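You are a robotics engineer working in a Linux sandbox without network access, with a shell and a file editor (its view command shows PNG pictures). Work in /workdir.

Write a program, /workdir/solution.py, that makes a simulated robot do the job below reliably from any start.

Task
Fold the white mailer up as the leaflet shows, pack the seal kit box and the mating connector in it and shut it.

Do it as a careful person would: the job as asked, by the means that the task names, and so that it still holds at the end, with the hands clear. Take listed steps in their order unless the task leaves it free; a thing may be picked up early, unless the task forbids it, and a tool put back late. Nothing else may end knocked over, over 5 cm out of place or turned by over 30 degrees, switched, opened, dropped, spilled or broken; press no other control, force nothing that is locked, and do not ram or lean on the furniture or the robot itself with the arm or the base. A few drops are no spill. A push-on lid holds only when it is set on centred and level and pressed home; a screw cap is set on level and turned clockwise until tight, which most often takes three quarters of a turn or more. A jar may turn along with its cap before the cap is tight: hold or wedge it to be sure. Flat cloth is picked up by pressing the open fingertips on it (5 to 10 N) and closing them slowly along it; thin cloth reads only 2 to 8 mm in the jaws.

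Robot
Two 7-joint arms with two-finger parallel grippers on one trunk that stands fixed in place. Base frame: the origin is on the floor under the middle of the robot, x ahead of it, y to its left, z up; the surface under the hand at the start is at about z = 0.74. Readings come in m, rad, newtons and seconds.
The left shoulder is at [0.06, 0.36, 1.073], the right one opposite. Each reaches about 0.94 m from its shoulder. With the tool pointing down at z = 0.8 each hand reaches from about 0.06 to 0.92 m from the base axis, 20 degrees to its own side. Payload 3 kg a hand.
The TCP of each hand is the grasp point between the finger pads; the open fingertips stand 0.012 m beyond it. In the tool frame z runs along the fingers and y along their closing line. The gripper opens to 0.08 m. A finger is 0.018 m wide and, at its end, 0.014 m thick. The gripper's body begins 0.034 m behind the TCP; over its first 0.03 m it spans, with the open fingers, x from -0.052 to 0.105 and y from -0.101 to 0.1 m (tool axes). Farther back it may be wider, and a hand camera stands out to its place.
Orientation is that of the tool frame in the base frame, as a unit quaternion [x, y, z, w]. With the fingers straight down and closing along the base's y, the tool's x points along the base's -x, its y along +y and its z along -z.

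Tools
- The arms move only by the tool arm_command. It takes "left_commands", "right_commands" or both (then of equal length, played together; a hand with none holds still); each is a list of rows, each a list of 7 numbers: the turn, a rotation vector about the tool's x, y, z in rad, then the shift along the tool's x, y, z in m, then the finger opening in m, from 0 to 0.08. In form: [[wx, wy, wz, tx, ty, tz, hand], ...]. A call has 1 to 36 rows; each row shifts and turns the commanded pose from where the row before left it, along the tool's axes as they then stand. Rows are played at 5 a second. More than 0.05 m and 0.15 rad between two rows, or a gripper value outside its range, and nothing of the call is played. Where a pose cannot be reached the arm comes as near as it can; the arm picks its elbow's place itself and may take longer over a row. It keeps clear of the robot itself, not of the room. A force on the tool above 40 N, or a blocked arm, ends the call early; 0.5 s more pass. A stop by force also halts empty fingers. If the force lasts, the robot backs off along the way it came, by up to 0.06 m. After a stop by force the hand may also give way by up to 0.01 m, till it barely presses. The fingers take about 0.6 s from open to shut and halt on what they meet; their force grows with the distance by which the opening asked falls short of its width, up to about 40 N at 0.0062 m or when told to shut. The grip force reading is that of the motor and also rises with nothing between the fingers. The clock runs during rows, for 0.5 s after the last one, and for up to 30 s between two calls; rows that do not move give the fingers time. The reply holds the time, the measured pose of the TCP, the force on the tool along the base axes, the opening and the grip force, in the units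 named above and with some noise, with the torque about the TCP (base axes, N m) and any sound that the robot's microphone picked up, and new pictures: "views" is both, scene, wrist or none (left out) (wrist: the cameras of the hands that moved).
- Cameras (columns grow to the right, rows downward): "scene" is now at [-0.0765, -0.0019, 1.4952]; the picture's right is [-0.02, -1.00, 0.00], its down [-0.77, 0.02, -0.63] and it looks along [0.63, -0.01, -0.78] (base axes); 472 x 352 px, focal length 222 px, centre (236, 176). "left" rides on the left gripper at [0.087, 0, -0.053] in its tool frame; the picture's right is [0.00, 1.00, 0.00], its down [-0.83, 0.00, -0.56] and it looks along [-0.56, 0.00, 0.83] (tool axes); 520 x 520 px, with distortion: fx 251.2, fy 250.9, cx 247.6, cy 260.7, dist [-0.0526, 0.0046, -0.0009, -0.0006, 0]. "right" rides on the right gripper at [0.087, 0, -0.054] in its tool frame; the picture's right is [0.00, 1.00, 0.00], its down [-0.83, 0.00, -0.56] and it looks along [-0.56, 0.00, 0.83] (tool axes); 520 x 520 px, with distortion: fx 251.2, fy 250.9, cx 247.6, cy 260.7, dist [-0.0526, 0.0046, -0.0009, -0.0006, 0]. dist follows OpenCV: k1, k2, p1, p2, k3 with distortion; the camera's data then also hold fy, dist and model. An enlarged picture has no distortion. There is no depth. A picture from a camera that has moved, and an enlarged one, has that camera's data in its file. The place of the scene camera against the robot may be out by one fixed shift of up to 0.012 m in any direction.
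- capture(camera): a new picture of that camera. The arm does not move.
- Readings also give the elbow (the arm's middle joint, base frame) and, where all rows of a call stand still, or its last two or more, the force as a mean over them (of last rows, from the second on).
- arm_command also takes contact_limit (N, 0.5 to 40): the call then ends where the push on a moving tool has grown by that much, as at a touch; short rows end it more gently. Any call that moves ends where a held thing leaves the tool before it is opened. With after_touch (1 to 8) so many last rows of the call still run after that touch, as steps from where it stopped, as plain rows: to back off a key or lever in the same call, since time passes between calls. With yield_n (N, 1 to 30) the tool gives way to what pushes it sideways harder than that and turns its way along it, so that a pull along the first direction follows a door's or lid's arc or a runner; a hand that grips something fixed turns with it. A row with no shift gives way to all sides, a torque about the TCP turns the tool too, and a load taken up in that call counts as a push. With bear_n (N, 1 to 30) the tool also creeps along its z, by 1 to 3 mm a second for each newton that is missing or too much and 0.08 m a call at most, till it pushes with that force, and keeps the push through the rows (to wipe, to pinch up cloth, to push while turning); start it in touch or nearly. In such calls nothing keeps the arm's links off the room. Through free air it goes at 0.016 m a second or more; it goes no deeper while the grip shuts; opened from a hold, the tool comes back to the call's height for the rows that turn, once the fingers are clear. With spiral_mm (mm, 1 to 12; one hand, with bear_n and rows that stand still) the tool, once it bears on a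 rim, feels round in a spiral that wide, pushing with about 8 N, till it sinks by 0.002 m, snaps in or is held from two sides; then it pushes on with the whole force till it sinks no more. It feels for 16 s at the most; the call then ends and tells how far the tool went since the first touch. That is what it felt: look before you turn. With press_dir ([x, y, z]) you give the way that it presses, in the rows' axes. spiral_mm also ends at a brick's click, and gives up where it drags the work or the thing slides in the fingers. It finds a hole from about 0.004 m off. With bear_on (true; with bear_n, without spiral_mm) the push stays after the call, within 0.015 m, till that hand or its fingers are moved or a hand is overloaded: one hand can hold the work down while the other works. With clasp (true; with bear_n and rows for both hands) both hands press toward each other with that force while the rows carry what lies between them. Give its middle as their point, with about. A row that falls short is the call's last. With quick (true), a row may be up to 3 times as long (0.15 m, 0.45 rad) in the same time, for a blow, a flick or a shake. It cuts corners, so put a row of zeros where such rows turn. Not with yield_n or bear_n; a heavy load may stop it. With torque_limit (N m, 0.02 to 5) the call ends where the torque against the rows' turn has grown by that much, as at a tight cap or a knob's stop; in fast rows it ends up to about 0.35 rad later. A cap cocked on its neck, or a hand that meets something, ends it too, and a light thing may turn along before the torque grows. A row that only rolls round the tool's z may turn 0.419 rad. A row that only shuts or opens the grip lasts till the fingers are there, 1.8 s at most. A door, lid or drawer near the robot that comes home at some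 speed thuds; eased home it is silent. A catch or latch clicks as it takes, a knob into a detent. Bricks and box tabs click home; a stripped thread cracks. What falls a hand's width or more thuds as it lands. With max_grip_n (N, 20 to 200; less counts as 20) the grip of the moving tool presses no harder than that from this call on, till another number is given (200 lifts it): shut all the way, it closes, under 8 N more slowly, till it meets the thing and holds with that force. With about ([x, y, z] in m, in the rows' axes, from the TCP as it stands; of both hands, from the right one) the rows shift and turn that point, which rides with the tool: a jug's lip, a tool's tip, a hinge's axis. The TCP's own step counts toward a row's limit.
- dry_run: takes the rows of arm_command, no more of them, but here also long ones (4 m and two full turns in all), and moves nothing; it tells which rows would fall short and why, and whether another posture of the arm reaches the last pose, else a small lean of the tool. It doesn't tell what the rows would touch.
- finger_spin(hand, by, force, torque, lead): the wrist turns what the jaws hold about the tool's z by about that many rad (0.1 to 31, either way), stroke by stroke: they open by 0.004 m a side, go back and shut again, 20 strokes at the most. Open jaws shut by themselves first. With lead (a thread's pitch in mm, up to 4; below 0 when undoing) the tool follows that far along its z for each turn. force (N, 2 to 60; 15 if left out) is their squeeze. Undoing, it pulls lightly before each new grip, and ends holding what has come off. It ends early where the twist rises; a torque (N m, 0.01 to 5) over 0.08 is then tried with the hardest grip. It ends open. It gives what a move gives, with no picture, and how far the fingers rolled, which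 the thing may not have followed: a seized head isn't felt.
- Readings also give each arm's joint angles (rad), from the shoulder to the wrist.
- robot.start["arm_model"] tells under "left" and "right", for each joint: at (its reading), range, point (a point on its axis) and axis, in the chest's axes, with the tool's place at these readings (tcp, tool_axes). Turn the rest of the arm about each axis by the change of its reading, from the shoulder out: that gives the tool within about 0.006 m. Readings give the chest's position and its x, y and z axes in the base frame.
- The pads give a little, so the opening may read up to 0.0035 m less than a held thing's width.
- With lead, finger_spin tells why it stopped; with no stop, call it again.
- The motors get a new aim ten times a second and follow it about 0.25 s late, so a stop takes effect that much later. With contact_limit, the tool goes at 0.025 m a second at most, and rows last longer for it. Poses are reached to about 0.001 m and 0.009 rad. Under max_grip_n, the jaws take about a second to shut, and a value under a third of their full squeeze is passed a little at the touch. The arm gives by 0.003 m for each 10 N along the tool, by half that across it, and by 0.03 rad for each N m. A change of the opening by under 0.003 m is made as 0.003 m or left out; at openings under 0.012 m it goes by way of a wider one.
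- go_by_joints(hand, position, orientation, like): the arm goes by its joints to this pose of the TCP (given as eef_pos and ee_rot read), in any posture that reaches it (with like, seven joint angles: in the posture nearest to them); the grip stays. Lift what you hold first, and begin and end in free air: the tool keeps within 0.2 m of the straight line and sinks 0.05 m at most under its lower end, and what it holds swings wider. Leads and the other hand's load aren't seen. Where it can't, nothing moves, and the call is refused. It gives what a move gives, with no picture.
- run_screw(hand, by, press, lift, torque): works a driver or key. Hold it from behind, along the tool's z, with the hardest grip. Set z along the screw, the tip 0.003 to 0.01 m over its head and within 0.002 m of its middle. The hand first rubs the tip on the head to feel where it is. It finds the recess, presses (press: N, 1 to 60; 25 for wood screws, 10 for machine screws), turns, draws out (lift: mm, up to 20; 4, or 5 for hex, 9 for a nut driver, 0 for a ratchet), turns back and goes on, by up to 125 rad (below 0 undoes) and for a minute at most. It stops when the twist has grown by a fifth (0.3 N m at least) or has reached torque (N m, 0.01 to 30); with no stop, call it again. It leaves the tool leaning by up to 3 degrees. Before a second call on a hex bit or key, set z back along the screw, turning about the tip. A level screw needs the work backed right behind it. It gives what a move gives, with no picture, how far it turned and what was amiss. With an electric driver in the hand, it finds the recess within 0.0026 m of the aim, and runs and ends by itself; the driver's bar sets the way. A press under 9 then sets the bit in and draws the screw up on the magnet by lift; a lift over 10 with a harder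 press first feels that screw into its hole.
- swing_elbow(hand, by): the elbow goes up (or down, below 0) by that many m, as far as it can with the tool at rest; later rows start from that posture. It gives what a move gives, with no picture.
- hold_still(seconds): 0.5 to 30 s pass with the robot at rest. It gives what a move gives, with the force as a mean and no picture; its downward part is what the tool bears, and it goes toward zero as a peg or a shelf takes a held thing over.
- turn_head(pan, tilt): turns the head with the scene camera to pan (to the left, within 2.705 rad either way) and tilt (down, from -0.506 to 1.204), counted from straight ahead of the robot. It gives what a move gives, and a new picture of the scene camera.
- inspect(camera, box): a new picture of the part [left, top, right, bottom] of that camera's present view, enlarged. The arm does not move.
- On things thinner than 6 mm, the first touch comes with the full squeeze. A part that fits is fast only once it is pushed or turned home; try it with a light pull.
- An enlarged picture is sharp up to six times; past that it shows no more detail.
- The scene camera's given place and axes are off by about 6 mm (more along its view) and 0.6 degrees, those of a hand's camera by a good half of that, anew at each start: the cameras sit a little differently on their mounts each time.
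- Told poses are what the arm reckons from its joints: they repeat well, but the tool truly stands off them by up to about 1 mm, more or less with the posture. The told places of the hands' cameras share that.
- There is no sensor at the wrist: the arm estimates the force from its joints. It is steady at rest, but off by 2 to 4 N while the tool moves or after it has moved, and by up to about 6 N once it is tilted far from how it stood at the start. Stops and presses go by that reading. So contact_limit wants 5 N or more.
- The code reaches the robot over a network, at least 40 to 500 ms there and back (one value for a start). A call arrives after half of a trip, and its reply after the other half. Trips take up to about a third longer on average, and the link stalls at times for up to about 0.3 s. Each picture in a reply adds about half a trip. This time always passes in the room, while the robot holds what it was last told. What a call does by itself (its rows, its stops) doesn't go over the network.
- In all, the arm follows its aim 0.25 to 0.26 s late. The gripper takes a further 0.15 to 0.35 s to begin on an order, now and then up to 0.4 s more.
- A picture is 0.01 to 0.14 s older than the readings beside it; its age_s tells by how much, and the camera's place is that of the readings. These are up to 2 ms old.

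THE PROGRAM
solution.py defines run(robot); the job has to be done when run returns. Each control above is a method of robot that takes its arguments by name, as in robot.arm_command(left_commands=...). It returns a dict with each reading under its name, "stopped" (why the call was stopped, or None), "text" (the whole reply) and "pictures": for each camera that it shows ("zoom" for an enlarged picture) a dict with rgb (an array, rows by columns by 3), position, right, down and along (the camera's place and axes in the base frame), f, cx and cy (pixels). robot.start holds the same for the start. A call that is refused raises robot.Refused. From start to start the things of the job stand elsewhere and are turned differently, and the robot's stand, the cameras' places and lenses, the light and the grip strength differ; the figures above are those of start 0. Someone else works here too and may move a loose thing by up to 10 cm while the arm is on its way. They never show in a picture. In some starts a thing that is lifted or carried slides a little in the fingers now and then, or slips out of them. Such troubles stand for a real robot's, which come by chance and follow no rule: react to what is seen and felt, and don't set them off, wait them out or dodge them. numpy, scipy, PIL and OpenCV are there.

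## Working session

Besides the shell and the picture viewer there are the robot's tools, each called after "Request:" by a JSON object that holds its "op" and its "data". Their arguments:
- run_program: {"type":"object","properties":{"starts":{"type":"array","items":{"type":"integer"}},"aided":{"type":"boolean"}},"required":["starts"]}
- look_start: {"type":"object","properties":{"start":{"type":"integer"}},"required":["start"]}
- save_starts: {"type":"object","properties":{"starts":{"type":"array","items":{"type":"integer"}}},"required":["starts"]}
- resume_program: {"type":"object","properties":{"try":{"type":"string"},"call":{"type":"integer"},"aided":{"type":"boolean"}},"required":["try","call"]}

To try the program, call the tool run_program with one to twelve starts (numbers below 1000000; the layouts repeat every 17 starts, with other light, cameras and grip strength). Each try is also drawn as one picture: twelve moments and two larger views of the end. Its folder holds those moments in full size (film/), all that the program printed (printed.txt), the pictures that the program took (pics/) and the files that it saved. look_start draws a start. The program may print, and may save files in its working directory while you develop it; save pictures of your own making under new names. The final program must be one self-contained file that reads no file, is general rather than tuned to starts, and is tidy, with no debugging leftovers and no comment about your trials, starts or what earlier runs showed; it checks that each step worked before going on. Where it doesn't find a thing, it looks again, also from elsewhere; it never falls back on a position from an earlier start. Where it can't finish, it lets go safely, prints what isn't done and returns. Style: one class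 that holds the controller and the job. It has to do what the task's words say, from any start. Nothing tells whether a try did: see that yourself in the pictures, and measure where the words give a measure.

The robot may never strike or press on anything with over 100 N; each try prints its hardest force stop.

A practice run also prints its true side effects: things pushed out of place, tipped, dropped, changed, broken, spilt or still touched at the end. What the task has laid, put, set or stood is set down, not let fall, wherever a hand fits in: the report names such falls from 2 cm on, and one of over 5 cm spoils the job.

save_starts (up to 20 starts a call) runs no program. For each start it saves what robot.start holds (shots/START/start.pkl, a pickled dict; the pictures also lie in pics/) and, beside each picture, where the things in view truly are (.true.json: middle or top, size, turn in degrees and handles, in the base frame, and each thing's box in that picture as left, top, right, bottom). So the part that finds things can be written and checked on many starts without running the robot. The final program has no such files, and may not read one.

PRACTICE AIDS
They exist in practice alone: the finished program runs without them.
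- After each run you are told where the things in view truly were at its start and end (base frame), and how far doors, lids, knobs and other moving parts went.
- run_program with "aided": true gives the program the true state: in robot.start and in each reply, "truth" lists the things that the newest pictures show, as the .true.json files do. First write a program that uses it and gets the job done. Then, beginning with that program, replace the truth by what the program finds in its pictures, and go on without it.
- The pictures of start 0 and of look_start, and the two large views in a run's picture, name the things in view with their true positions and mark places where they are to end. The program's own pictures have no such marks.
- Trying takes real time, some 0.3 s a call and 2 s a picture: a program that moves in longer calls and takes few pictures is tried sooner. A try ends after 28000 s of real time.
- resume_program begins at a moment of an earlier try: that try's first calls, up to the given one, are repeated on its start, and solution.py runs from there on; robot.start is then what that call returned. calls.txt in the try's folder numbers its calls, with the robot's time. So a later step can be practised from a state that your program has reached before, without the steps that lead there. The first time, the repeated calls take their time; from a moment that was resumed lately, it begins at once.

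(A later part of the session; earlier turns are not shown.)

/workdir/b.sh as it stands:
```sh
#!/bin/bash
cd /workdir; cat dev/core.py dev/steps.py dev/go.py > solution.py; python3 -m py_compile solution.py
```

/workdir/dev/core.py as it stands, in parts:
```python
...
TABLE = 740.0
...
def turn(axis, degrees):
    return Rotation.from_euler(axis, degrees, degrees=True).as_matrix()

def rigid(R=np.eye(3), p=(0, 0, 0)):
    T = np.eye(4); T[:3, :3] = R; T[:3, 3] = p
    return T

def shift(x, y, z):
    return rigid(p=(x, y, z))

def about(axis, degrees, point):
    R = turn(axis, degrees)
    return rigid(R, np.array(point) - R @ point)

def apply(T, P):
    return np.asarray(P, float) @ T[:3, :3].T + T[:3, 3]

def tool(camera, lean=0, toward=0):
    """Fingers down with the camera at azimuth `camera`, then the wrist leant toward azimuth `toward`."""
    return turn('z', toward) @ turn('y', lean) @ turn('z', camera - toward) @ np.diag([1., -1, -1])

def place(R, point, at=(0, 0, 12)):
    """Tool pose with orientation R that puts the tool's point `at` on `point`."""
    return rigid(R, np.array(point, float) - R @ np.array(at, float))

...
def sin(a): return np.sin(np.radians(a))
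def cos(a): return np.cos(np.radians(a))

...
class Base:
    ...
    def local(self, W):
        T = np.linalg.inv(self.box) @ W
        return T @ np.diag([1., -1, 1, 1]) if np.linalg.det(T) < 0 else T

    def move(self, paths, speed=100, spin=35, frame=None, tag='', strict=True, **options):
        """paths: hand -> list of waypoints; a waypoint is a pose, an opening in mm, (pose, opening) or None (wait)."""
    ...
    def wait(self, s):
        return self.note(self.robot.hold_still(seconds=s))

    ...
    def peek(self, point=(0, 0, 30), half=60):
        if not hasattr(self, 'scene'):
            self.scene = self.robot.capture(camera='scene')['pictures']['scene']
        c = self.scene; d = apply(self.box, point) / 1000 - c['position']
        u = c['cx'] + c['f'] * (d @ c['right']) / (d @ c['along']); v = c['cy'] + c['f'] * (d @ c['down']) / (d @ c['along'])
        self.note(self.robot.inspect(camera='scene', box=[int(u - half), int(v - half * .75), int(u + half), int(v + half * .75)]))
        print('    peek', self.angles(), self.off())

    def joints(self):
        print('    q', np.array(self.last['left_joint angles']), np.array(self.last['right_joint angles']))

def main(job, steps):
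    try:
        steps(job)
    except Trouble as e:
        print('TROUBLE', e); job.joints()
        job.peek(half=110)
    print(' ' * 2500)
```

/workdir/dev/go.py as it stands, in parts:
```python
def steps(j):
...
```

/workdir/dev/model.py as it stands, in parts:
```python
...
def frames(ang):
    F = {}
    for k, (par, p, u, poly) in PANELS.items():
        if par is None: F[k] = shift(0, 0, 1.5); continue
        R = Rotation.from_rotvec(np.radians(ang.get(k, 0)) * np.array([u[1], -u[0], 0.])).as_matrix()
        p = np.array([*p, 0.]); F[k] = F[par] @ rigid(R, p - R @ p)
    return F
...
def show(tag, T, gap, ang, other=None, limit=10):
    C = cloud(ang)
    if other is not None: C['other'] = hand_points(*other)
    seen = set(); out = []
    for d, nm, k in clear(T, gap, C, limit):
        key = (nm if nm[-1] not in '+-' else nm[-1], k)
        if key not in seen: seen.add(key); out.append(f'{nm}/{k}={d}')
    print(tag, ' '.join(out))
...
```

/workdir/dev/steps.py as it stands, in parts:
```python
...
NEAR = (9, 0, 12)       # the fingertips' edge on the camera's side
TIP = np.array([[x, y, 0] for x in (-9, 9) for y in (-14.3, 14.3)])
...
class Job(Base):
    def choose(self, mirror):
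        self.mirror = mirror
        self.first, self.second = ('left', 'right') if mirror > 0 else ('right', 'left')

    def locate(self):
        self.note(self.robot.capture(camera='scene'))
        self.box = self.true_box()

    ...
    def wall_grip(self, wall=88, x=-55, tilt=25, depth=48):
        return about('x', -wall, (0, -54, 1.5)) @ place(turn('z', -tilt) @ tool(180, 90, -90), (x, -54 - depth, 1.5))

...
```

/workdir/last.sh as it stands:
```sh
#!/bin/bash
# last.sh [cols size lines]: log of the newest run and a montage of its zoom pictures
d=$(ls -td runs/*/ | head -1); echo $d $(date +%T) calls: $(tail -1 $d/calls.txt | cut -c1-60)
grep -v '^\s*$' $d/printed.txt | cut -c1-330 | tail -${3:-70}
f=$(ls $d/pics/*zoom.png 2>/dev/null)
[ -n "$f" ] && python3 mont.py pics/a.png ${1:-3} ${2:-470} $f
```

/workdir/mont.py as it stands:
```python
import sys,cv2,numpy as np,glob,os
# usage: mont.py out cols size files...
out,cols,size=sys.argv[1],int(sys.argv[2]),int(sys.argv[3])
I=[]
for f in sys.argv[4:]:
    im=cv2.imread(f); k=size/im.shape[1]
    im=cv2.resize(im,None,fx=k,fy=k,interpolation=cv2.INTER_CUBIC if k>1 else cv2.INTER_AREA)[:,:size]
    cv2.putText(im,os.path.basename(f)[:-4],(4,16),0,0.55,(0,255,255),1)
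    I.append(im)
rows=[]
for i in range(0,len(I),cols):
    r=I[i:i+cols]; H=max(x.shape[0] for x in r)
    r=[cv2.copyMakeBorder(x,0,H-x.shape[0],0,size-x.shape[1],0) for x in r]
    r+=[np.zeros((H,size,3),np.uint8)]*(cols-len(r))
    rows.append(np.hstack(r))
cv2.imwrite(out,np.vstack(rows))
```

```bash
cd /workdir && ./last.sh 3 470
```

```text
runs/040_start12/ 18:28:21 calls: 164 526.6 s inspect
[402] let go l: e=[-0.6 -0.3 -0. ] F=[1 1 1] g=39.8 | rbe=89.5 rfe=89.5 riw=90.9 row=89.6 rwt=88.4 off(0,0,0)
[409] take r: e=[-0.3  0.3 -1.2] F=[0 1 1] g=2.8 | bw=87.9 fw=88.2 rbe=89.5 rfe=89.5 riw=90.9 row=89.6 rwt=88.4 off(0,-0,-0)
    q [-1.42  0.8   1.47  2.66 -0.84  0.49 -0.81] [ 0.53  0.42  0.18  2.34  1.27  0.25 -2.13]
[420] ear l: e=[ 1.1  0.5 -0.4] F=[2 1 1] g=0.0 | bw=89.6 fw=89.4 lbe=103.5 rbe=89.5 rfe=89.5 riw=90.9 row=89.6 rwt=88.4 off(-0,0,0) z=2 tilt=1
[426] free l: e=[ 0.3 -0.3 -0.6] F=[ 0 -1  4] g=0.0 | bw=88.4 fw=87.7 lbe=53.7 llw=154.2 rbe=89.5 rfe=89.5 riw=91.1 row=89.6 rwt=88.3 off(-0,1,0)
[430] crease l: e=[ 1.4 -0.4 -0.9] F=[ 3 -2  2] g=0.0 | bw=88.5 fw=87.9 lbe=142.9 llw=147.0 rbe=89.5 rfe=89.5 riw=91.1 row=89.6 rwt=88.3 off(-2,2,1)
    peek bw=88.5 fw=87.9 lbe=142.9 llw=147.0 rbe=89.5 rfe=89.5 riw=91.1 row=89.6 rwt=88.3 off(-2,2,1)
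[451] free l: e=[ 0.8 -0.3 -0.5] F=[1 0 1] g=0.0 | bw=87.6 fw=87.9 lbe=85.3 rbe=89.5 rfe=89.5 riw=91.1 row=89.6 rwt=88.3 off(0,-0,-0)
[455] crease l: e=[ 0.9  0.  -0.8] F=[0 1 2] g=0.0 | bw=88.1 fw=88.0 lbe=85.3 lfe=150.5 llw=119.3 rbe=89.5 rfe=89.5 riw=91.1 row=89.6 rwt=88.3 off(0,0,0)
    peek bw=88.1 fw=88.0 lbe=85.3 lfe=150.5 llw=119.3 rbe=89.5 rfe=89.5 riw=91.1 row=89.6 rwt=88.3 off(0,0,0)
[474] free l: e=[ 1.4 -0.1 -1.1] F=[-2  0  1] g=0.0 | fw=87.9 lbe=85.3 lfe=90.2 llw=80.2 rbe=89.5 rfe=89.5 riw=91.1 row=89.6 rwt=88.3 off(0,-0,-0)
    q [-0.75  0.38  1.03  2.55  0.06  0.3   0.17] [ 0.56  0.42  0.15  2.34  1.28  0.26 -2.13]
[479] under l: e=[ 1.1 -0.4 -1. ] F=[-3  1  1] g=0.0 | bw=88.0 fw=88.0 rbe=89.5 rfe=89.5 riw=91.1 row=89.6 rwt=88.3 off(-1,0,0) z=8 tilt=5
    peek bw=88.0 fw=88.0 rbe=89.5 rfe=89.5 riw=91.1 row=89.6 rwt=88.3 off(-1,0,0) z=8 tilt=5
[481] down r: e=[-0.6  0.2 -0.8] F=[-2  0  0] g=2.8 l: e=[ 1.1 -0.5 -1.5] F=[ 0 -1 -1] g=0.0 | bw=88.0 fw=88.0 lbe=85.3 lfe=90.1 liw=7.5 low=14.5 lwt=8.3 rbe=89.5 rfe=89.5 riw=91.1 row=89.6 rwt=88.3 off(0,1,-0) z=2 tilt=1
[487] up l: e=[ 1.8 -0.2 -0.1] F=[2 0 1] g=0.0 | fw=89.1 lbe=89.4 lfe=90.1 liw=3.8 llw=92.3 low=89.5 lwt=4.8 rbe=89.5 rfe=89.5 riw=91.1 row=89.6 rwt=88.3 off(0,0,-0) z=2 tilt=2
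[488] over l: e=[0.5 0.1 0.6] F=[-1  2  7] g=56.5 | fw=88.1 lbe=89.5 lfe=90.1 liw=12.9 llw=166.8 low=89.6 lwt=42.1 rbe=89.5 rfe=89.5 riw=91.1 row=89.6 rwt=88.3 off(0,-1,-1)
[493] roll l: e=[-2.6  0.2  4.4] F=[-5 -5 12] g=20.3 | fw=87.6 lbe=89.4 lfe=89.4 liw=68.9 llw=131.6 low=89.1 lwt=93.9 rbe=89.5 rfe=89.5 riw=91.1 row=89.6 rwt=88.2 off(2,1,0)
[495] seat 0 l: e=[-2.4  0.2  4.5] F=[-4 -7 20] g=19.9 | fw=87.6 lbe=89.4 lfe=89.4 liw=71.2 llw=131.1 low=89.1 lwt=92.3 rbe=89.5 rfe=89.5 riw=91.1 row=89.6 rwt=88.2 off(2,1,0)
      z=29.5
[497] seat 11 l: e=[-2.3  0.3  4.5] F=[-3 -8 22] g=19.6 | fw=87.5 lbe=89.4 lfe=89.4 liw=72.6 llw=130.8 low=89.1 lwt=91.3 rbe=89.5 rfe=89.5 riw=91.1 row=89.6 rwt=88.2 off(2,1,0)
      z=29.5
[499] seat 0 l: e=[-2.4  0.5  4.6] F=[-4 -7 19] g=19.0 | fw=87.5 lbe=89.5 lfe=89.5 liw=77.2 llw=131.1 low=89.7 lwt=87.4 rbe=89.5 rfe=89.5 riw=91.1 row=89.6 rwt=88.2 off(2,1,0)
      z=29.6
[502] seat 11 l: e=[-2.3  0.6  4.6] F=[-3 -7 19] g=18.6 | fw=87.5 lbe=89.5 lfe=89.5 liw=79.2 llw=131.1 low=89.7 lwt=85.9 rbe=89.5 rfe=89.5 riw=91.1 row=89.6 rwt=88.2 off(2,1,0)
      z=29.6
[504] seat 36 l: e=[ 0.7  0.5 -2.7] F=[ 2 -7 21] g=35.8 | fw=87.7 lbe=89.4 lfe=89.4 liw=74.0 llw=125.8 low=89.0 lwt=90.2 rbe=89.5 rfe=89.5 riw=91.1 row=89.6 rwt=88.2 off(0,0,-0)
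      z=22.3
[507] seat 0 l: e=[-2.9  1.3 -2. ] F=[-6  0 18] g=19.4 | fw=87.7 lbe=89.4 lfe=89.4 liw=83.6 llw=136.6 low=89.0 lwt=83.5 rbe=89.5 rfe=89.5 riw=91.1 row=89.6 rwt=88.2 off(1,1,-0)
      z=23.0
[509] seat 11 l: e=[-2.5  1.2 -1.6] F=[-4 -5 18] g=17.8 | fw=87.7 lbe=89.4 lfe=89.4 liw=89.4 llw=134.8 low=89.1 lwt=79.6 rbe=89.5 rfe=89.5 riw=91.1 row=89.6 rwt=88.2 off(1,1,-0)
      z=23.4
[511] seat 0 l: e=[-1.5  1.  -1.2] F=[-4  1 17] g=15.4 | fw=87.8 lbe=89.4 lfe=89.4 liw=97.1 llw=132.8 low=89.3 lwt=74.7 rbe=89.5 rfe=89.5 riw=91.1 row=89.6 rwt=88.2 off(1,0,-0)
      z=23.8
[513] seat 11 l: e=[-1.1  1.2 -1. ] F=[-4 -5 24] g=14.3 | fw=87.8 lbe=89.4 lfe=89.4 liw=100.5 llw=130.7 low=89.4 lwt=72.7 rbe=89.5 rfe=89.5 riw=91.1 row=89.6 rwt=88.2 off(1,0,-0)
      z=24.0
[516] seat 36 l: e=[-0.9  1.6 -1.3] F=[-5 -3 18] g=36.2 | fw=87.8 lbe=89.4 lfe=89.4 liw=99.5 llw=130.4 low=89.3 lwt=73.5 rbe=89.5 rfe=89.5 riw=91.1 row=89.6 rwt=88.2 off(1,1,-0)
      z=23.7
[518] seat 0 l: e=[ 0.5  1.5 -0.9] F=[ 0 -3 23] g=9.2 | fw=87.8 lbe=89.5 lfe=89.5 liw=107.7 llw=126.1 low=90.0 lwt=72.5 rbe=89.5 rfe=89.5 riw=91.1 row=89.6 rwt=88.2 off(0,1,-0)
      z=24.1
[520] seat 11 l: e=[-0.1  1.2 -2.9] F=[-2 -3 18] g=11.2 | fw=88.0 lbe=89.5 lfe=89.5 liw=90.3 llw=127.3 low=89.6 lwt=90.1 rbe=89.5 rfe=89.5 riw=91.1 row=89.6 rwt=88.2 off(0,1,-0) heard: click, click
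      z=22.1
    peek fw=88.5 lbe=89.5 lfe=89.5 liw=90.1 llw=118.7 low=89.6 lwt=89.2 rbe=89.5 rfe=89.5 riw=91.1 row=89.6 rwt=88.2 off(-0,1,0) z=2 tilt=1
    q [ 0.36  0.33  0.14  2.33 -0.1   0.49  0.58] [ 0.55  0.42  0.16  2.34  1.3   0.25 -2.16]
    peek bw=89.0 fw=88.6 llw=74.2 low=89.6 lwt=89.2 rbe=89.5 rfe=89.5 riw=91.1 row=89.6 rwt=88.2 off(-0,1,-0) z=2 tilt=1
```

```bash
cd /workdir && cat >> dev/steps.py <<'E'

    def side_grip(self):
        return place(tool(-90, 35, -90), (-85, -25, 46))

    def take_side_wall(self, hand):
        self.move({hand: [(shift(0, -40, 80) @ self.side_grip(), 36)]}, 200, 40)
        self.move({hand: [shift(0, -15, 30) @ self.side_grip(), self.side_grip(), 0, None, None, None]}, 60, tag='take')

    def let_go(self, hand, away=(-60, -40, 110)):
        here = self.local(self.aim[hand])
        self.move({hand: [36, None, None, here @ shift(0, 0, -40), shift(*away) @ here]}, 120)

    def lid_frame(self, lid):
        return about('x', 88.5, (0, 54, 1.5)) @ about('x', lid, (0, 119, 1.5))

    def tuck_path(self):
        way = ((88, 214, 0), (60, 213, 0), (27, 210, 0), (15, 202, 30), (8, 192, 50), (2, 178, 62), (-4, 163, 66), (0, 149, 62), (14, 141, 46), (27, 136, 32), (39, 131, 19), (46, 129, 12))
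        return [(place(tool(0), (15, y + gap / 2, z)), gap) for y, z, gap in way]

    def tuck(self, hand):
        path = self.tuck_path()
        self.move({hand: [(shift(60, 0, 60) @ path[0][0], 0), shift(0, 0, 30) @ path[0][0], path[0]]}, 150, 40)
        for k in range(1, 12, 2):
            self.move({hand: path[k:k + 2]}, 40, tag='tuck', strict=False); self.peek((0, 30, 150), 50)
        self.wait(20)
        self.move({hand: path[-2:4:-1] + [shift(0, 0, 40) @ path[5][0], shift(110, 0, 40) @ path[5][0]]}, 60, tag='free', strict=False); self.peek((0, 30, 150), 50)

    def wing_pusher(self, angle):
        wing = self.lid_frame(np.interp(angle, (0, 15, 60, 110, 165), (0, 8, 5, -2, -7))) @ about('y', -angle, (77, 0, 1.5))
        azimuth = np.interp(angle, (0, 60, 165), (12, 0, -40))
        R, out = tool(azimuth + 180, 78, azimuth), -wing[:3, 2]
        return place(R, apply(wing, (77 + 43, 119 + 58, 0)) - out * (TIP @ R.T @ out).min())

    def wing(self, hand):
        start = shift(0, 16, 0) @ self.wing_pusher(0)
        self.move({hand: [(shift(70, 0, 30) @ start, 0), shift(35, 0, 0) @ start, start]}, 150, 40)
        for angles in ((0, 15, 30, 45, 60), (75, 90, 105, 120), (135, 150, 163)):
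            self.move({hand: [self.wing_pusher(a) for a in angles]}, 50, tag='wing'); self.peek((0, 30, 120), 50)
        self.wait(20)
        self.move({hand: [self.wing_pusher(a) for a in (150, 130, 110, 90, 75)] + [shift(60, 0, 10) @ self.wing_pusher(75)]}, 70, tag='free'); self.peek((0, 30, 120), 50)

    def lid_presser(self, lid, press=0):
        crease = apply(self.lid_frame(lid), (-25, 223.7, 1.5))
        return place(tool(180, 10, 180), crease + (0, 0, 1.5 * (sin(lid) + cos(lid)) - press), NEAR)

    def tuck_pusher(self, y, z):
        R = tool(125, 78, -55)
        return place(R, (22, y - (TIP @ R.T)[:, 1].max(), z))

    def shut(self):
        A, B = self.first, self.second
        self.move({A: [(shift(-80, 0, 60) @ self.lid_presser(2), 0), shift(0, 0, 12) @ self.lid_presser(2)], B: [(shift(60, -40, 30) @ self.tuck_pusher(-90, 92), 0), self.tuck_pusher(-90, 92)]}, 150, 40)
        self.move({A: [self.lid_presser(2, 2.5), None]}, 20, tag='press')
        for angles in ((5, 10, 15, 20), (28, 36, 44, 50)):
            self.move({A: [self.lid_presser(a, np.interp(a, (10, 30), (2.5, 0))) for a in angles]}, 40, tag='lid'); self.peek((0, 0, 90), 50)
        self.move({B: [self.tuck_pusher(-42, 92)]}, 40, tag='tuck in'); self.peek((0, 0, 90), 50)
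        self.move({A: [self.lid_presser(a) for a in (56, 62, 68)], B: [self.tuck_pusher(y, z) for y, z in ((-42, 90), (-44, 88), (-47, 86))]}, 30, tag='enter'); self.peek((0, 0, 90), 50)
        self.move({B: [shift(60, -40, 30) @ self.tuck_pusher(-90, 92)]}, 100)
        for a in (78, 86, 90, 92):
            self.move({A: [self.lid_presser(a), None]}, 30, tag='home %d' % a, strict=False); self.peek((0, 0, 70), 50)
        self.move({A: [shift(0, 0, 60) @ self.lid_presser(90), shift(-150, 0, 100) @ self.lid_presser(90)]}, 60, tag='free'); self.peek((0, 0, 70), 50)
E
cat > t.py <<'E'
import sys; sys.path.insert(0,'dev')
from model import *
exec(open('dev/steps.py').read())
j=Job.__new__(Job)
box=dict(fw=88,bw=88.5,**{s+k:90 for s in 'lr' for k in('fe','be','ow','wt','iw')})
print('tuck')
for (T,g),l,t in zip(j.tuck_path(),(0,5,10,10,10,10,10,10,6,2,0,0),(0,0,20,38,52,70,90,110,128,142,160,170)):
    show((l,t),T,g,dict(box,lid=l,tf=t),other=(j.wall_grip(),0),limit=6)
    if t in(20,110,170): show('   holder',j.wall_grip(),3,dict(box,lid=l,tf=t),limit=6)
print('wing')
show('side grip',j.side_grip(),9,dict(box,lid=8,tf=97,llw=95),limit=8)
for a in (0,30,60,90,120,140,163):
    l=np.interp(a, (0, 15, 60, 110, 165), (0, 8, 5, -2, -7))
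    show(a,j.wing_pusher(a),0,dict(box,lid=l,tf=97,rlw=a),other=(j.side_grip(),9),limit=10)
show('wall holder',j.wing_pusher(163),0,{},other=(j.wall_grip(),0),limit=20)
print('shut')
for l,t,y,z in ((2,95,-90,92),(28,95,-90,92),(44,95,-90,92),(50,95,-90,92),(50,115,-42,92),(56,114,-42,90),(62,110,-44,88),(68,108,-47,86)):
    a=dict(box,lid=l,tf=t,llw=92,rlw=92)
    show(('A',l),j.lid_presser(l),0,a,limit=6); show(('   B',t),j.tuck_pusher(y,z),0,a,other=(j.lid_presser(l),0),limit=12)
    F=frames(a); print('        tip',apply(F['tf'],(0,281.3,0))[1:])
E
python3 t.py
```

```text
tuck
(0, 0) 
(5, 0) tip+/tf=-2.2
(10, 20) tip+/tf=-3.7 tip-/tf=6.0
   holder body/llw=-0.3 tip+/fw=-0.0 tip-/fw=0.0 body/lid=1.0
(10, 38) tip+/tf=-2.6
(10, 52) tip+/tf=-3.2
(10, 70) tip+/tf=-3.1
(10, 90) tip+/tf=-1.4
(10, 110) tip+/tf=0.4
   holder body/llw=-0.3 tip+/fw=-0.0 tip-/fw=0.0 body/lid=1.0 body/tf=5.9
(6, 128) tip+/tf=1.0
(2, 142) tip+/tf=0.7 tip-/lid=2.4 root-/tf=5.7
(0, 160) tip-/lid=-1.2 root-/tf=1.1 tip+/tf=2.5 body/lid=4.4 body/tf=4.4
(0, 170) tip-/lid=-1.2 root-/tf=1.1 body/lid=2.4 body/tf=2.4 tip+/tf=2.6
   holder tip+/fw=-0.0 tip-/fw=0.0 body/tf=4.6
wing
side grip tip-/liw=-0.5 tip+/low=-0.2 tip-/lwt=-0.0 tip+/lwt=0.2 tip+/lfe=3.0 tip-/lfe=3.0 root-/fw=3.7 tip-/low=6.2 tip+/liw=6.5 blk/llw=7.3 root+/fw=7.6
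0 tip-/rlw=0.9
30 tip-/rlw=0.6
60 tip-/rlw=0.2 tip+/rlw=7.3
90 tip-/rlw=0.4 tip+/rlw=3.2
120 tip+/rlw=0.2 tip-/rlw=2.6
140 tip+/rlw=0.2 tip-/rlw=5.3
163 body/other=-1.8 tip+/rlw=0.5 tip-/rlw=8.2 tip+/lid=9.3
wall holder 
shut
('A', 2) tip+/tf=0.1 tip-/tf=0.1 tip+/lid=0.2 tip-/lid=0.2
('   B', 95) 
        tip [ -2.55 165.65]
('A', 28) tip+/tf=0.6 tip-/tf=0.6 tip+/lid=0.7 tip-/lid=0.7
('   B', 95) 
        tip [-40.13 130.08]
('A', 44) tip+/tf=0.6 tip-/tf=0.6 tip+/lid=0.8 tip-/lid=0.8
('   B', 95) 
        tip [-53.95 101.2 ]
('A', 50) tip+/tf=0.6 tip-/tf=0.6 tip+/lid=0.7 tip-/lid=0.7
('   B', 95) 
        tip [-56.98  89.55]
('A', 50) tip+/tf=0.6 tip-/tf=0.6 tip+/lid=0.7 tip-/lid=0.7
('   B', 115) tip+/tf=5.0
        tip [-39.07  80.63]
('A', 56) tip+/tf=0.6 tip-/tf=0.6 tip+/lid=0.7 tip-/lid=0.7
('   B', 114) tip+/tf=4.7
        tip [-41.02  70.83]
('A', 62) tip+/tf=0.6 tip-/tf=0.6 tip+/lid=0.7 tip-/lid=0.7
('   B', 110) tip+/tf=3.8 tip-/fw=11.7 tip-/tf=11.7 tip+/fw=11.8
        tip [-44.93  61.22]
('A', 68) tip+/tf=0.5 tip-/tf=0.5 tip+/lid=0.6 tip-/lid=0.6
('   B', 108) tip+/tf=4.8 tip+/fw=9.7 tip-/fw=9.9
        tip [-45.84  50.89]
```

```bash
cd /workdir && python3 - <<'E'
s=open('dev/steps.py').read()
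s=s.replace("(12, 0, -40))","(12, 0, -33))")
s=s.replace("self.tuck_pusher(-90, 92)","self.tuck_pusher(-90, 99)").replace("self.tuck_pusher(-42, 92)","self.tuck_pusher(-41, 98)").replace("((-42, 90), (-44, 88), (-47, 86))","((-42, 92), (-45, 88), (-48, 85))")
s=s.replace("    def locate(self):","    def swap(self):\n        self.choose(-self.mirror)\n        self.box = self.box @ np.diag([-1., 1, 1, 1])\n\n    def locate(self):")
open('dev/steps.py','w').write(s)
E
cat > dev/go.py <<'E'
def steps(j):
    j.choose(-1); j.locate()
    j.box = rigid(turn('z', -90), (520, 20, TABLE)) @ np.diag([-1., 1, 1, 1])
    A, B = j.first, j.second
    j.gap[A] = 0
    j.move({A: [j.wall_grip()]})
    j.tuck(B); j.joints()
    j.wing(B); j.joints()
    j.let_go(A, (-130, -40, 110))
    j.swap(); A, B = j.first, j.second
    j.take_side_wall(A); j.joints()
    j.wing(B); j.joints()
    j.let_go(A, (-130, -40, 110))
    j.shut(); j.joints()
def run(robot): main(Job(robot), steps)
E
./b.sh
```

```text
(no output)
```

Request:
{"op": "resume_program", "data": {"try": "040_start12", "call": 164, "aided": true}}

```text
start 12: the program ran to its end; ended at 693 s after 64 calls; force stops 0; side effects: none; picture: runs/041_start12/film.png
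truly, at the start (base frame, m): white mailer middle [0.43, -0.058, 0.741], turned -157.0 degrees; seal kit box middle [0.468, 0.414, 0.749], turned -141.0 degrees; white mailer inside top [0.432, -0.062, 0.743], turned -157.0 degrees; mating connector middle [0.389, -0.343, 0.75], turned 89.0 degrees; white mailer left lid wing middle [0.591, -0.176, 0.741], turned to 0.0 degrees (shut 90.0, open 0.0); white mailer tuck flap middle [0.53, -0.29, 0.741], turned to -0.0 degrees (shut 90.0, open 0.0); white mailer lid middle [0.498, -0.216, 0.741], turned to -0.0 degrees (shut 90.0, open 0.0); white mailer left front ear middle [0.497, 0.063, 0.741], turned to -0.0 degrees (shut 90.0, open 0.0); white mailer left back ear middle [0.564, -0.094, 0.741], turned to 0.0 degrees (shut 90.0, open 0.0); white mailer left inner wall middle [0.607, 0.018, 0.741], turned to 0.0 degrees (shut 90.0, open 0.0); white mailer back wall middle [0.465, -0.138, 0.741], turned to -0.0 degrees (shut 90.0, open 0.0); white mailer left wall top middle [0.575, 0.004, 0.741], turned to 0.0 degrees (shut 90.0, open 0.0); white mailer right lid wing middle [0.406, -0.256, 0.741], turned to 0.0 degrees (shut 90.0, open 0.0); white mailer left outer wall middle [0.542, -0.011, 0.741], turned to -0.0 degrees (shut 90.0, open 0.0); white mailer front wall middle [0.396, 0.021, 0.741], turned to 0.0 degrees (shut 90.0, open 0.0); white mailer right back ear middle [0.364, -0.18, 0.741], turned to 0.0 degrees (shut 90.0, open 0.0)
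truly, at the end (base frame, m): white mailer middle [0.522, 0.024, 0.741], turned -86.0 degrees; seal kit box middle [0.468, 0.414, 0.749], turned -141.0 degrees; white mailer inside top [0.526, 0.024, 0.743], turned -86.0 degrees; mating connector middle [0.389, -0.343, 0.75], turned 89.0 degrees; white mailer tuck flap middle [0.471, 0.021, 0.851], turned to 81.8 degrees (shut 90.0, open 0.0); white mailer left lid wing middle [0.514, 0.098, 0.82], turned to 97.1 degrees (shut 90.0, open 0.0); white mailer left wall top middle [0.517, 0.109, 0.807], turned to 87.7 degrees (shut 90.0, open 0.0); white mailer right front ear middle [0.498, -0.063, 0.772], turned to 89.5 degrees (shut 90.0, open 0.0); white mailer right lid wing middle [0.523, -0.05, 0.82], turned to 96.9 degrees (shut 90.0, open 0.0); white mailer front wall middle [0.468, 0.021, 0.774], turned to 90.9 degrees (shut 90.0, open 0.0); white mailer right wall top middle [0.527, -0.061, 0.807], turned to 88.1 degrees (shut 90.0, open 0.0); white mailer left front ear middle [0.487, 0.107, 0.772], turned to 89.5 degrees (shut 90.0, open 0.0); white mailer left outer wall middle [0.516, 0.113, 0.774], turned to 89.6 degrees (shut 90.0, open 0.0); white mailer left inner wall middle [0.517, 0.105, 0.775], turned to 91.7 degrees (shut 90.0, open 0.0); white mailer right inner wall middle [0.527, -0.057, 0.775], turned to 91.3 degrees (shut 90.0, open 0.0); white mailer right outer wall middle [0.527, -0.064, 0.774], turned to 89.6 degrees (shut 90.0, open 0.0)
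truly, parts that move: white mailer left lid wing turns from 90 (shut) to 0 (open) degrees: 0 at the start, 0 to 164.7 on the way, 97.1 at the end; white mailer tuck flap turns from 90 (shut) to 0 (open) degrees: -0 at the start, -0 to 168.9 on the way, 81.8 at the end; white mailer lid turns from 90 (shut) to 0 (open) degrees: -0 at the start, -4.7 to 86 on the way, 86 at the end; white mailer left front ear turns from 90 (shut) to 0 (open) degrees: -0 at the start, -1.1 to 150.7 on the way, 89.5 at the end; white mailer left back ear turns from 90 (shut) to 0 (open) degrees: 0 at the start, -1.2 to 142.9 on the way, 89.5 at the end; white mailer left inner wall turns from 90 (shut) to 0 (open) degrees: 0 at the start, 0 to 107.7 on the way, 91.7 at the end; white mailer back wall turns from 90 (shut) to 0 (open) degrees: -0 at the start, -0 to 91.2 on the way, 91.2 at the end; white mailer left wall top turns from 90 (shut) to 0 (open) degrees: 0 at the start, 0 to 89.2 on the way, 87.7 at the end
```

```bash
cd /workdir && sed -i 's/| cut -c1-330/| sed -E "s\/ [lr](be|fe|iw|ow|wt)=(89|9[01]|88)\\.[0-9]\/\/g" | cut -c1-330/' last.sh && ./last.sh 6 240
```

```text
runs/041_start12/ 18:51:27 calls: 228 692.5 s inspect
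[534] tuck l: e=[0.5 9.6 0.9] F=[-1  5  4] g=0.0 | bw=90.7 fw=89.6 llw=74.2 lid=6.9 tf=7.0 off(0,0,0) z=2 tilt=2 left hand out of reach, approached as far as the arm can: row 9 (row 9: the arm would meet the other arm; short by 0.007 m and 0.0 rad)
    peek bw=90.7 fw=89.6 llw=74.2 lid=6.9 tf=7.0 off(0,0,0) z=2 tilt=2
[536] tuck l: e=[ 0.9  4.1 17.8] F=[-1  7  2] g=29.3 | bw=89.7 fw=89.5 llw=74.2 lid=9.0 tf=21.8 off(1,0,-1) z=4 tilt=3 left hand out of reach, approached as far as the arm can: row 1 (row 1: the arm would meet the other arm; short by 0.005 m and 0.0 rad)
    peek bw=89.7 fw=89.5 llw=74.2 lid=9.0 tf=21.8 off(1,0,-1) z=4 tilt=3
[538] tuck l: e=[ 0.3  5.4 37.3] F=[0 5 4] g=61.7 | bw=89.3 fw=89.5 llw=74.3 lid=9.6 tf=47.8 off(1,-1,-1) z=4 tilt=3 left hand out of reach, approached as far as the arm can: row 3 (row 3: the arm would meet the other arm; short by 0.006 m and 0.0 rad)
    peek bw=89.3 fw=89.5 llw=74.3 lid=9.6 tf=47.8 off(1,-1,-1) z=4 tilt=3
[541] tuck l: e=[-1.2 -5.2 22. ] F=[-1  1  8] g=62.2 | bw=90.1 fw=88.2 llw=74.3 lid=10.5 tf=93.6 off(1,-1,-0) left hand out of reach, approached as far as the arm can: row 6 (row 6: the arm would meet the other arm; short by 0.005 m and 0.0 rad)
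    peek bw=90.2 fw=88.2 llw=74.3 lid=10.5 tf=93.6 off(1,-1,-0)
[544] tuck l: e=[-0.2 -1.3 -0.1] F=[ 1 -3  9] g=17.6 | bw=89.7 fw=89.2 llw=74.3 tf=160.3 off(-1,-0,1)
    peek bw=89.7 fw=89.2 llw=74.3 tf=160.3 off(-1,-0,1)
[545] tuck l: e=[ 0.9 -0.9 -1.7] F=[ 0 -2  4] g=12.0 | bw=89.6 fw=88.3 llw=74.3 tf=168.9 off(-1,0,0) z=2 tilt=1 stopped in row 1 (left hand): the held thing left the tool; the commanded pose is now the measured one
    peek bw=89.6 fw=88.3 llw=74.3 tf=168.9 off(-1,0,0) z=2 tilt=1
[569] free l: e=[-110.3   -0.4  -27.6] F=[-1  2  2] g=62.4 | bw=89.5 fw=88.7 llw=74.3 tf=102.4 off(-1,0,0) z=2 tilt=1 left hand out of reach, approached as far as the arm can: row 10 (row 10: the arm would meet the other arm; short by 0.008 m and 0.0 rad)
    peek bw=89.5 fw=88.7 llw=74.3 tf=102.4 off(-1,0,0) z=2 tilt=1
    q [-0.3   0.46  0.94  2.03 -0.48  0.88 -0.67] [ 0.55  0.41  0.16  2.35  1.28  0.26 -2.12]
[578] wing l: e=[ 1.2 -0.7 -0.2] F=[-1  2  0] g=0.0 | fw=88.8 llw=74.3 off(-1,0,0) z=2 tilt=1
    peek fw=88.8 llw=74.3 off(-1,0,0) z=2 tilt=1
[581] wing l: e=[ 0.9 -0.9  0.1] F=[ 1  2 -1] g=0.0 | fw=89.1 llw=124.4 tf=102.4 off(-1,1,1) z=2 tilt=1
    peek fw=89.2 llw=124.4 tf=102.4 off(-1,1,0) z=2 tilt=1
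[582] wing l: e=[ 1.  -0.3  0.3] F=[0 2 0] g=0.0 | fw=88.5 llw=164.7 lid=-4.4 tf=102.4 off(-1,1,1)
    peek fw=88.5 llw=164.7 lid=-4.4 tf=102.4 off(-1,1,1)
[606] free l: e=[ 0.9 -0.5  0.3] F=[-1 -1 -1] g=0.0 | bw=89.0 fw=88.6 llw=97.3 off(-1,0,0) z=2 tilt=1
    peek bw=89.0 fw=88.6 llw=97.3 off(-1,0,0) z=2 tilt=1
    q [-0.8   0.59  0.79  2.35  1.31  1.    0.43] [ 0.55  0.41  0.16  2.35  1.28  0.26 -2.12]
[619] take l: e=[-0.3  0.3  0.5] F=[0 1 2] g=9.6 | bw=89.2 fw=89.1 llw=97.2 tf=102.3 off(-0,0,-1)
    q [ 1.45  0.68 -0.73  2.6   0.1  -0.39  0.82] [ 0.43 -0.14  0.02  2.74  0.93  0.48 -1.94]
[628] wing r: e=[-0.2  0.1 -0.3] F=[0 2 0] g=0.0 | fw=89.4 llw=97.2 rlw=49.6 off(0,-1,-1) z=2 tilt=1
    peek fw=89.4 llw=97.2 rlw=49.8 off(0,-1,-1) z=2 tilt=1
[630] wing r: e=[ 1.1 -0.2 -0.2] F=[4 2 0] g=0.0 | fw=89.4 llw=97.2 rlw=118.1 tf=102.3 off(-1,1,0) z=4 tilt=2
    peek fw=89.4 llw=97.2 rlw=118.1 tf=102.3 off(-1,1,0) z=4 tilt=2
[632] wing r: e=[ 0.2 -1.  -0.3] F=[2 0 0] g=0.0 | fw=89.4 llw=97.2 lid=-4.5 rlw=161.5 tf=102.2 off(-2,2,1) z=2 tilt=1
    peek fw=89.4 llw=97.2 lid=-4.7 rlw=161.8 tf=102.2 off(-2,2,1) z=2 tilt=1
[656] free r: e=[0.1 0.3 0.1] F=[-1  1  0] g=0.0 | bw=89.3 fw=89.4 llw=97.1 rlw=97.0 off(-1,1,0)
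    peek bw=89.3 fw=89.4 llw=97.1 rlw=97.0 off(-1,1,0)
    q [ 1.45  0.68 -0.73  2.6   0.1  -0.39  0.82] [ 0.17  0.43 -0.1   2.33  1.66  1.35  0.39]
[670] press l: e=[-0.8  1.7  2.2] F=[-1  0  8] g=0.0 | bw=89.3 fw=89.4 llw=97.1 rlw=97.0 tf=102.2 off(-0,1,0)
[672] lid l: e=[-0.4  1.1  2.3] F=[2 2 6] g=0.0 | bw=91.2 fw=89.4 llw=97.1 lid=13.2 rlw=97.0 tf=102.2 off(-0,1,0)
    peek bw=91.2 fw=89.4 llw=97.1 lwt=87.7 lid=13.2 rlw=97.0 tf=102.2 off(-0,1,0)
[674] lid l: e=[-0.6  0.7  1.1] F=[0 1 6] g=0.0 | fw=89.4 llw=97.1 lwt=87.7 lid=45.6 rlw=97.0 tf=102.0 off(-1,5,-1)
    peek fw=89.4 llw=97.1 lwt=87.7 lid=45.7 rlw=97.0 tf=102.0 off(-1,5,-1)
[677] tuck in r: e=[-0.1 -0.3  1.3] F=[0 0 0] g=0.0 | fw=89.4 llw=97.1 lwt=87.7 lid=46.1 rlw=96.9 tf=104.3 off(-1,6,1)
    peek fw=89.4 llw=97.1 lwt=87.7 lid=46.2 rlw=96.9 tf=104.3 off(-1,6,1)
[679] enter l: e=[-1.2  1.4  0.1] F=[0 2 4] g=0.0 r: e=[-1.1 -0.7  1.5] F=[-1  1  1] g=0.0 | fw=89.2 llw=97.1 lwt=87.7 lid=65.2 rlw=96.9 tf=94.0 off(-2,10,1)
    peek fw=89.3 llw=97.1 lwt=87.7 lid=64.9 rlw=96.9 tf=94.0 off(-2,10,1)
[683] home 78 l: e=[-1.   1.2  0.7] F=[-1  1  5] g=0.0 | fw=89.8 llw=97.1 lwt=87.7 lid=74.8 rlw=96.9 tf=85.6 off(-2,10,1)
    peek fw=89.8 llw=97.1 lwt=87.7 lid=74.8 rlw=96.9 tf=85.6 off(-2,10,1)
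[684] home 86 l: e=[-0.9  1.1  1.5] F=[1 1 5] g=0.0 | fw=90.8 llw=97.1 lwt=87.7 lid=82.3 rlw=96.9 tf=74.1 off(-2,11,1)
    peek bw=91.2 fw=90.8 llw=97.1 lid=82.3 rlw=96.9 tf=74.1 off(-2,11,1)
[686] home 90 l: e=[-0.9  1.4  3.2] F=[ 0  2 10] g=0.0 | bw=91.2 fw=91.2 llw=97.1 lid=85.2 rlw=96.9 tf=62.0 off(-2,11,1)
    peek bw=91.2 fw=91.2 llw=97.1 lid=85.2 rlw=96.9 tf=61.8 off(-2,11,1)
[688] home 92 l: e=[-0.9  1.3  5. ] F=[-1 -2 17] g=0.0 | bw=91.2 fw=91.2 llw=97.1 lid=86.0 rlw=96.9 tf=54.2 off(-2,11,1)
    peek bw=91.2 fw=91.2 llw=97.1 lid=86.0 rlw=96.9 tf=54.1 off(-2,11,1)
[692] free l: e=[0.1 1.6 0. ] F=[1 1 1] g=0.0 | fw=90.9 llw=97.1 rlw=96.9 tf=81.8 off(-4,2,4)
    peek fw=90.9 llw=97.1 lwt=87.7 rlw=96.9 tf=81.8 off(-4,2,4)
    q [-0.27 -0.08  0.65  2.59  0.39  0.59 -1.52] [-1.07  1.32  1.06  2.89  2.78  1.18 -1.25]
```

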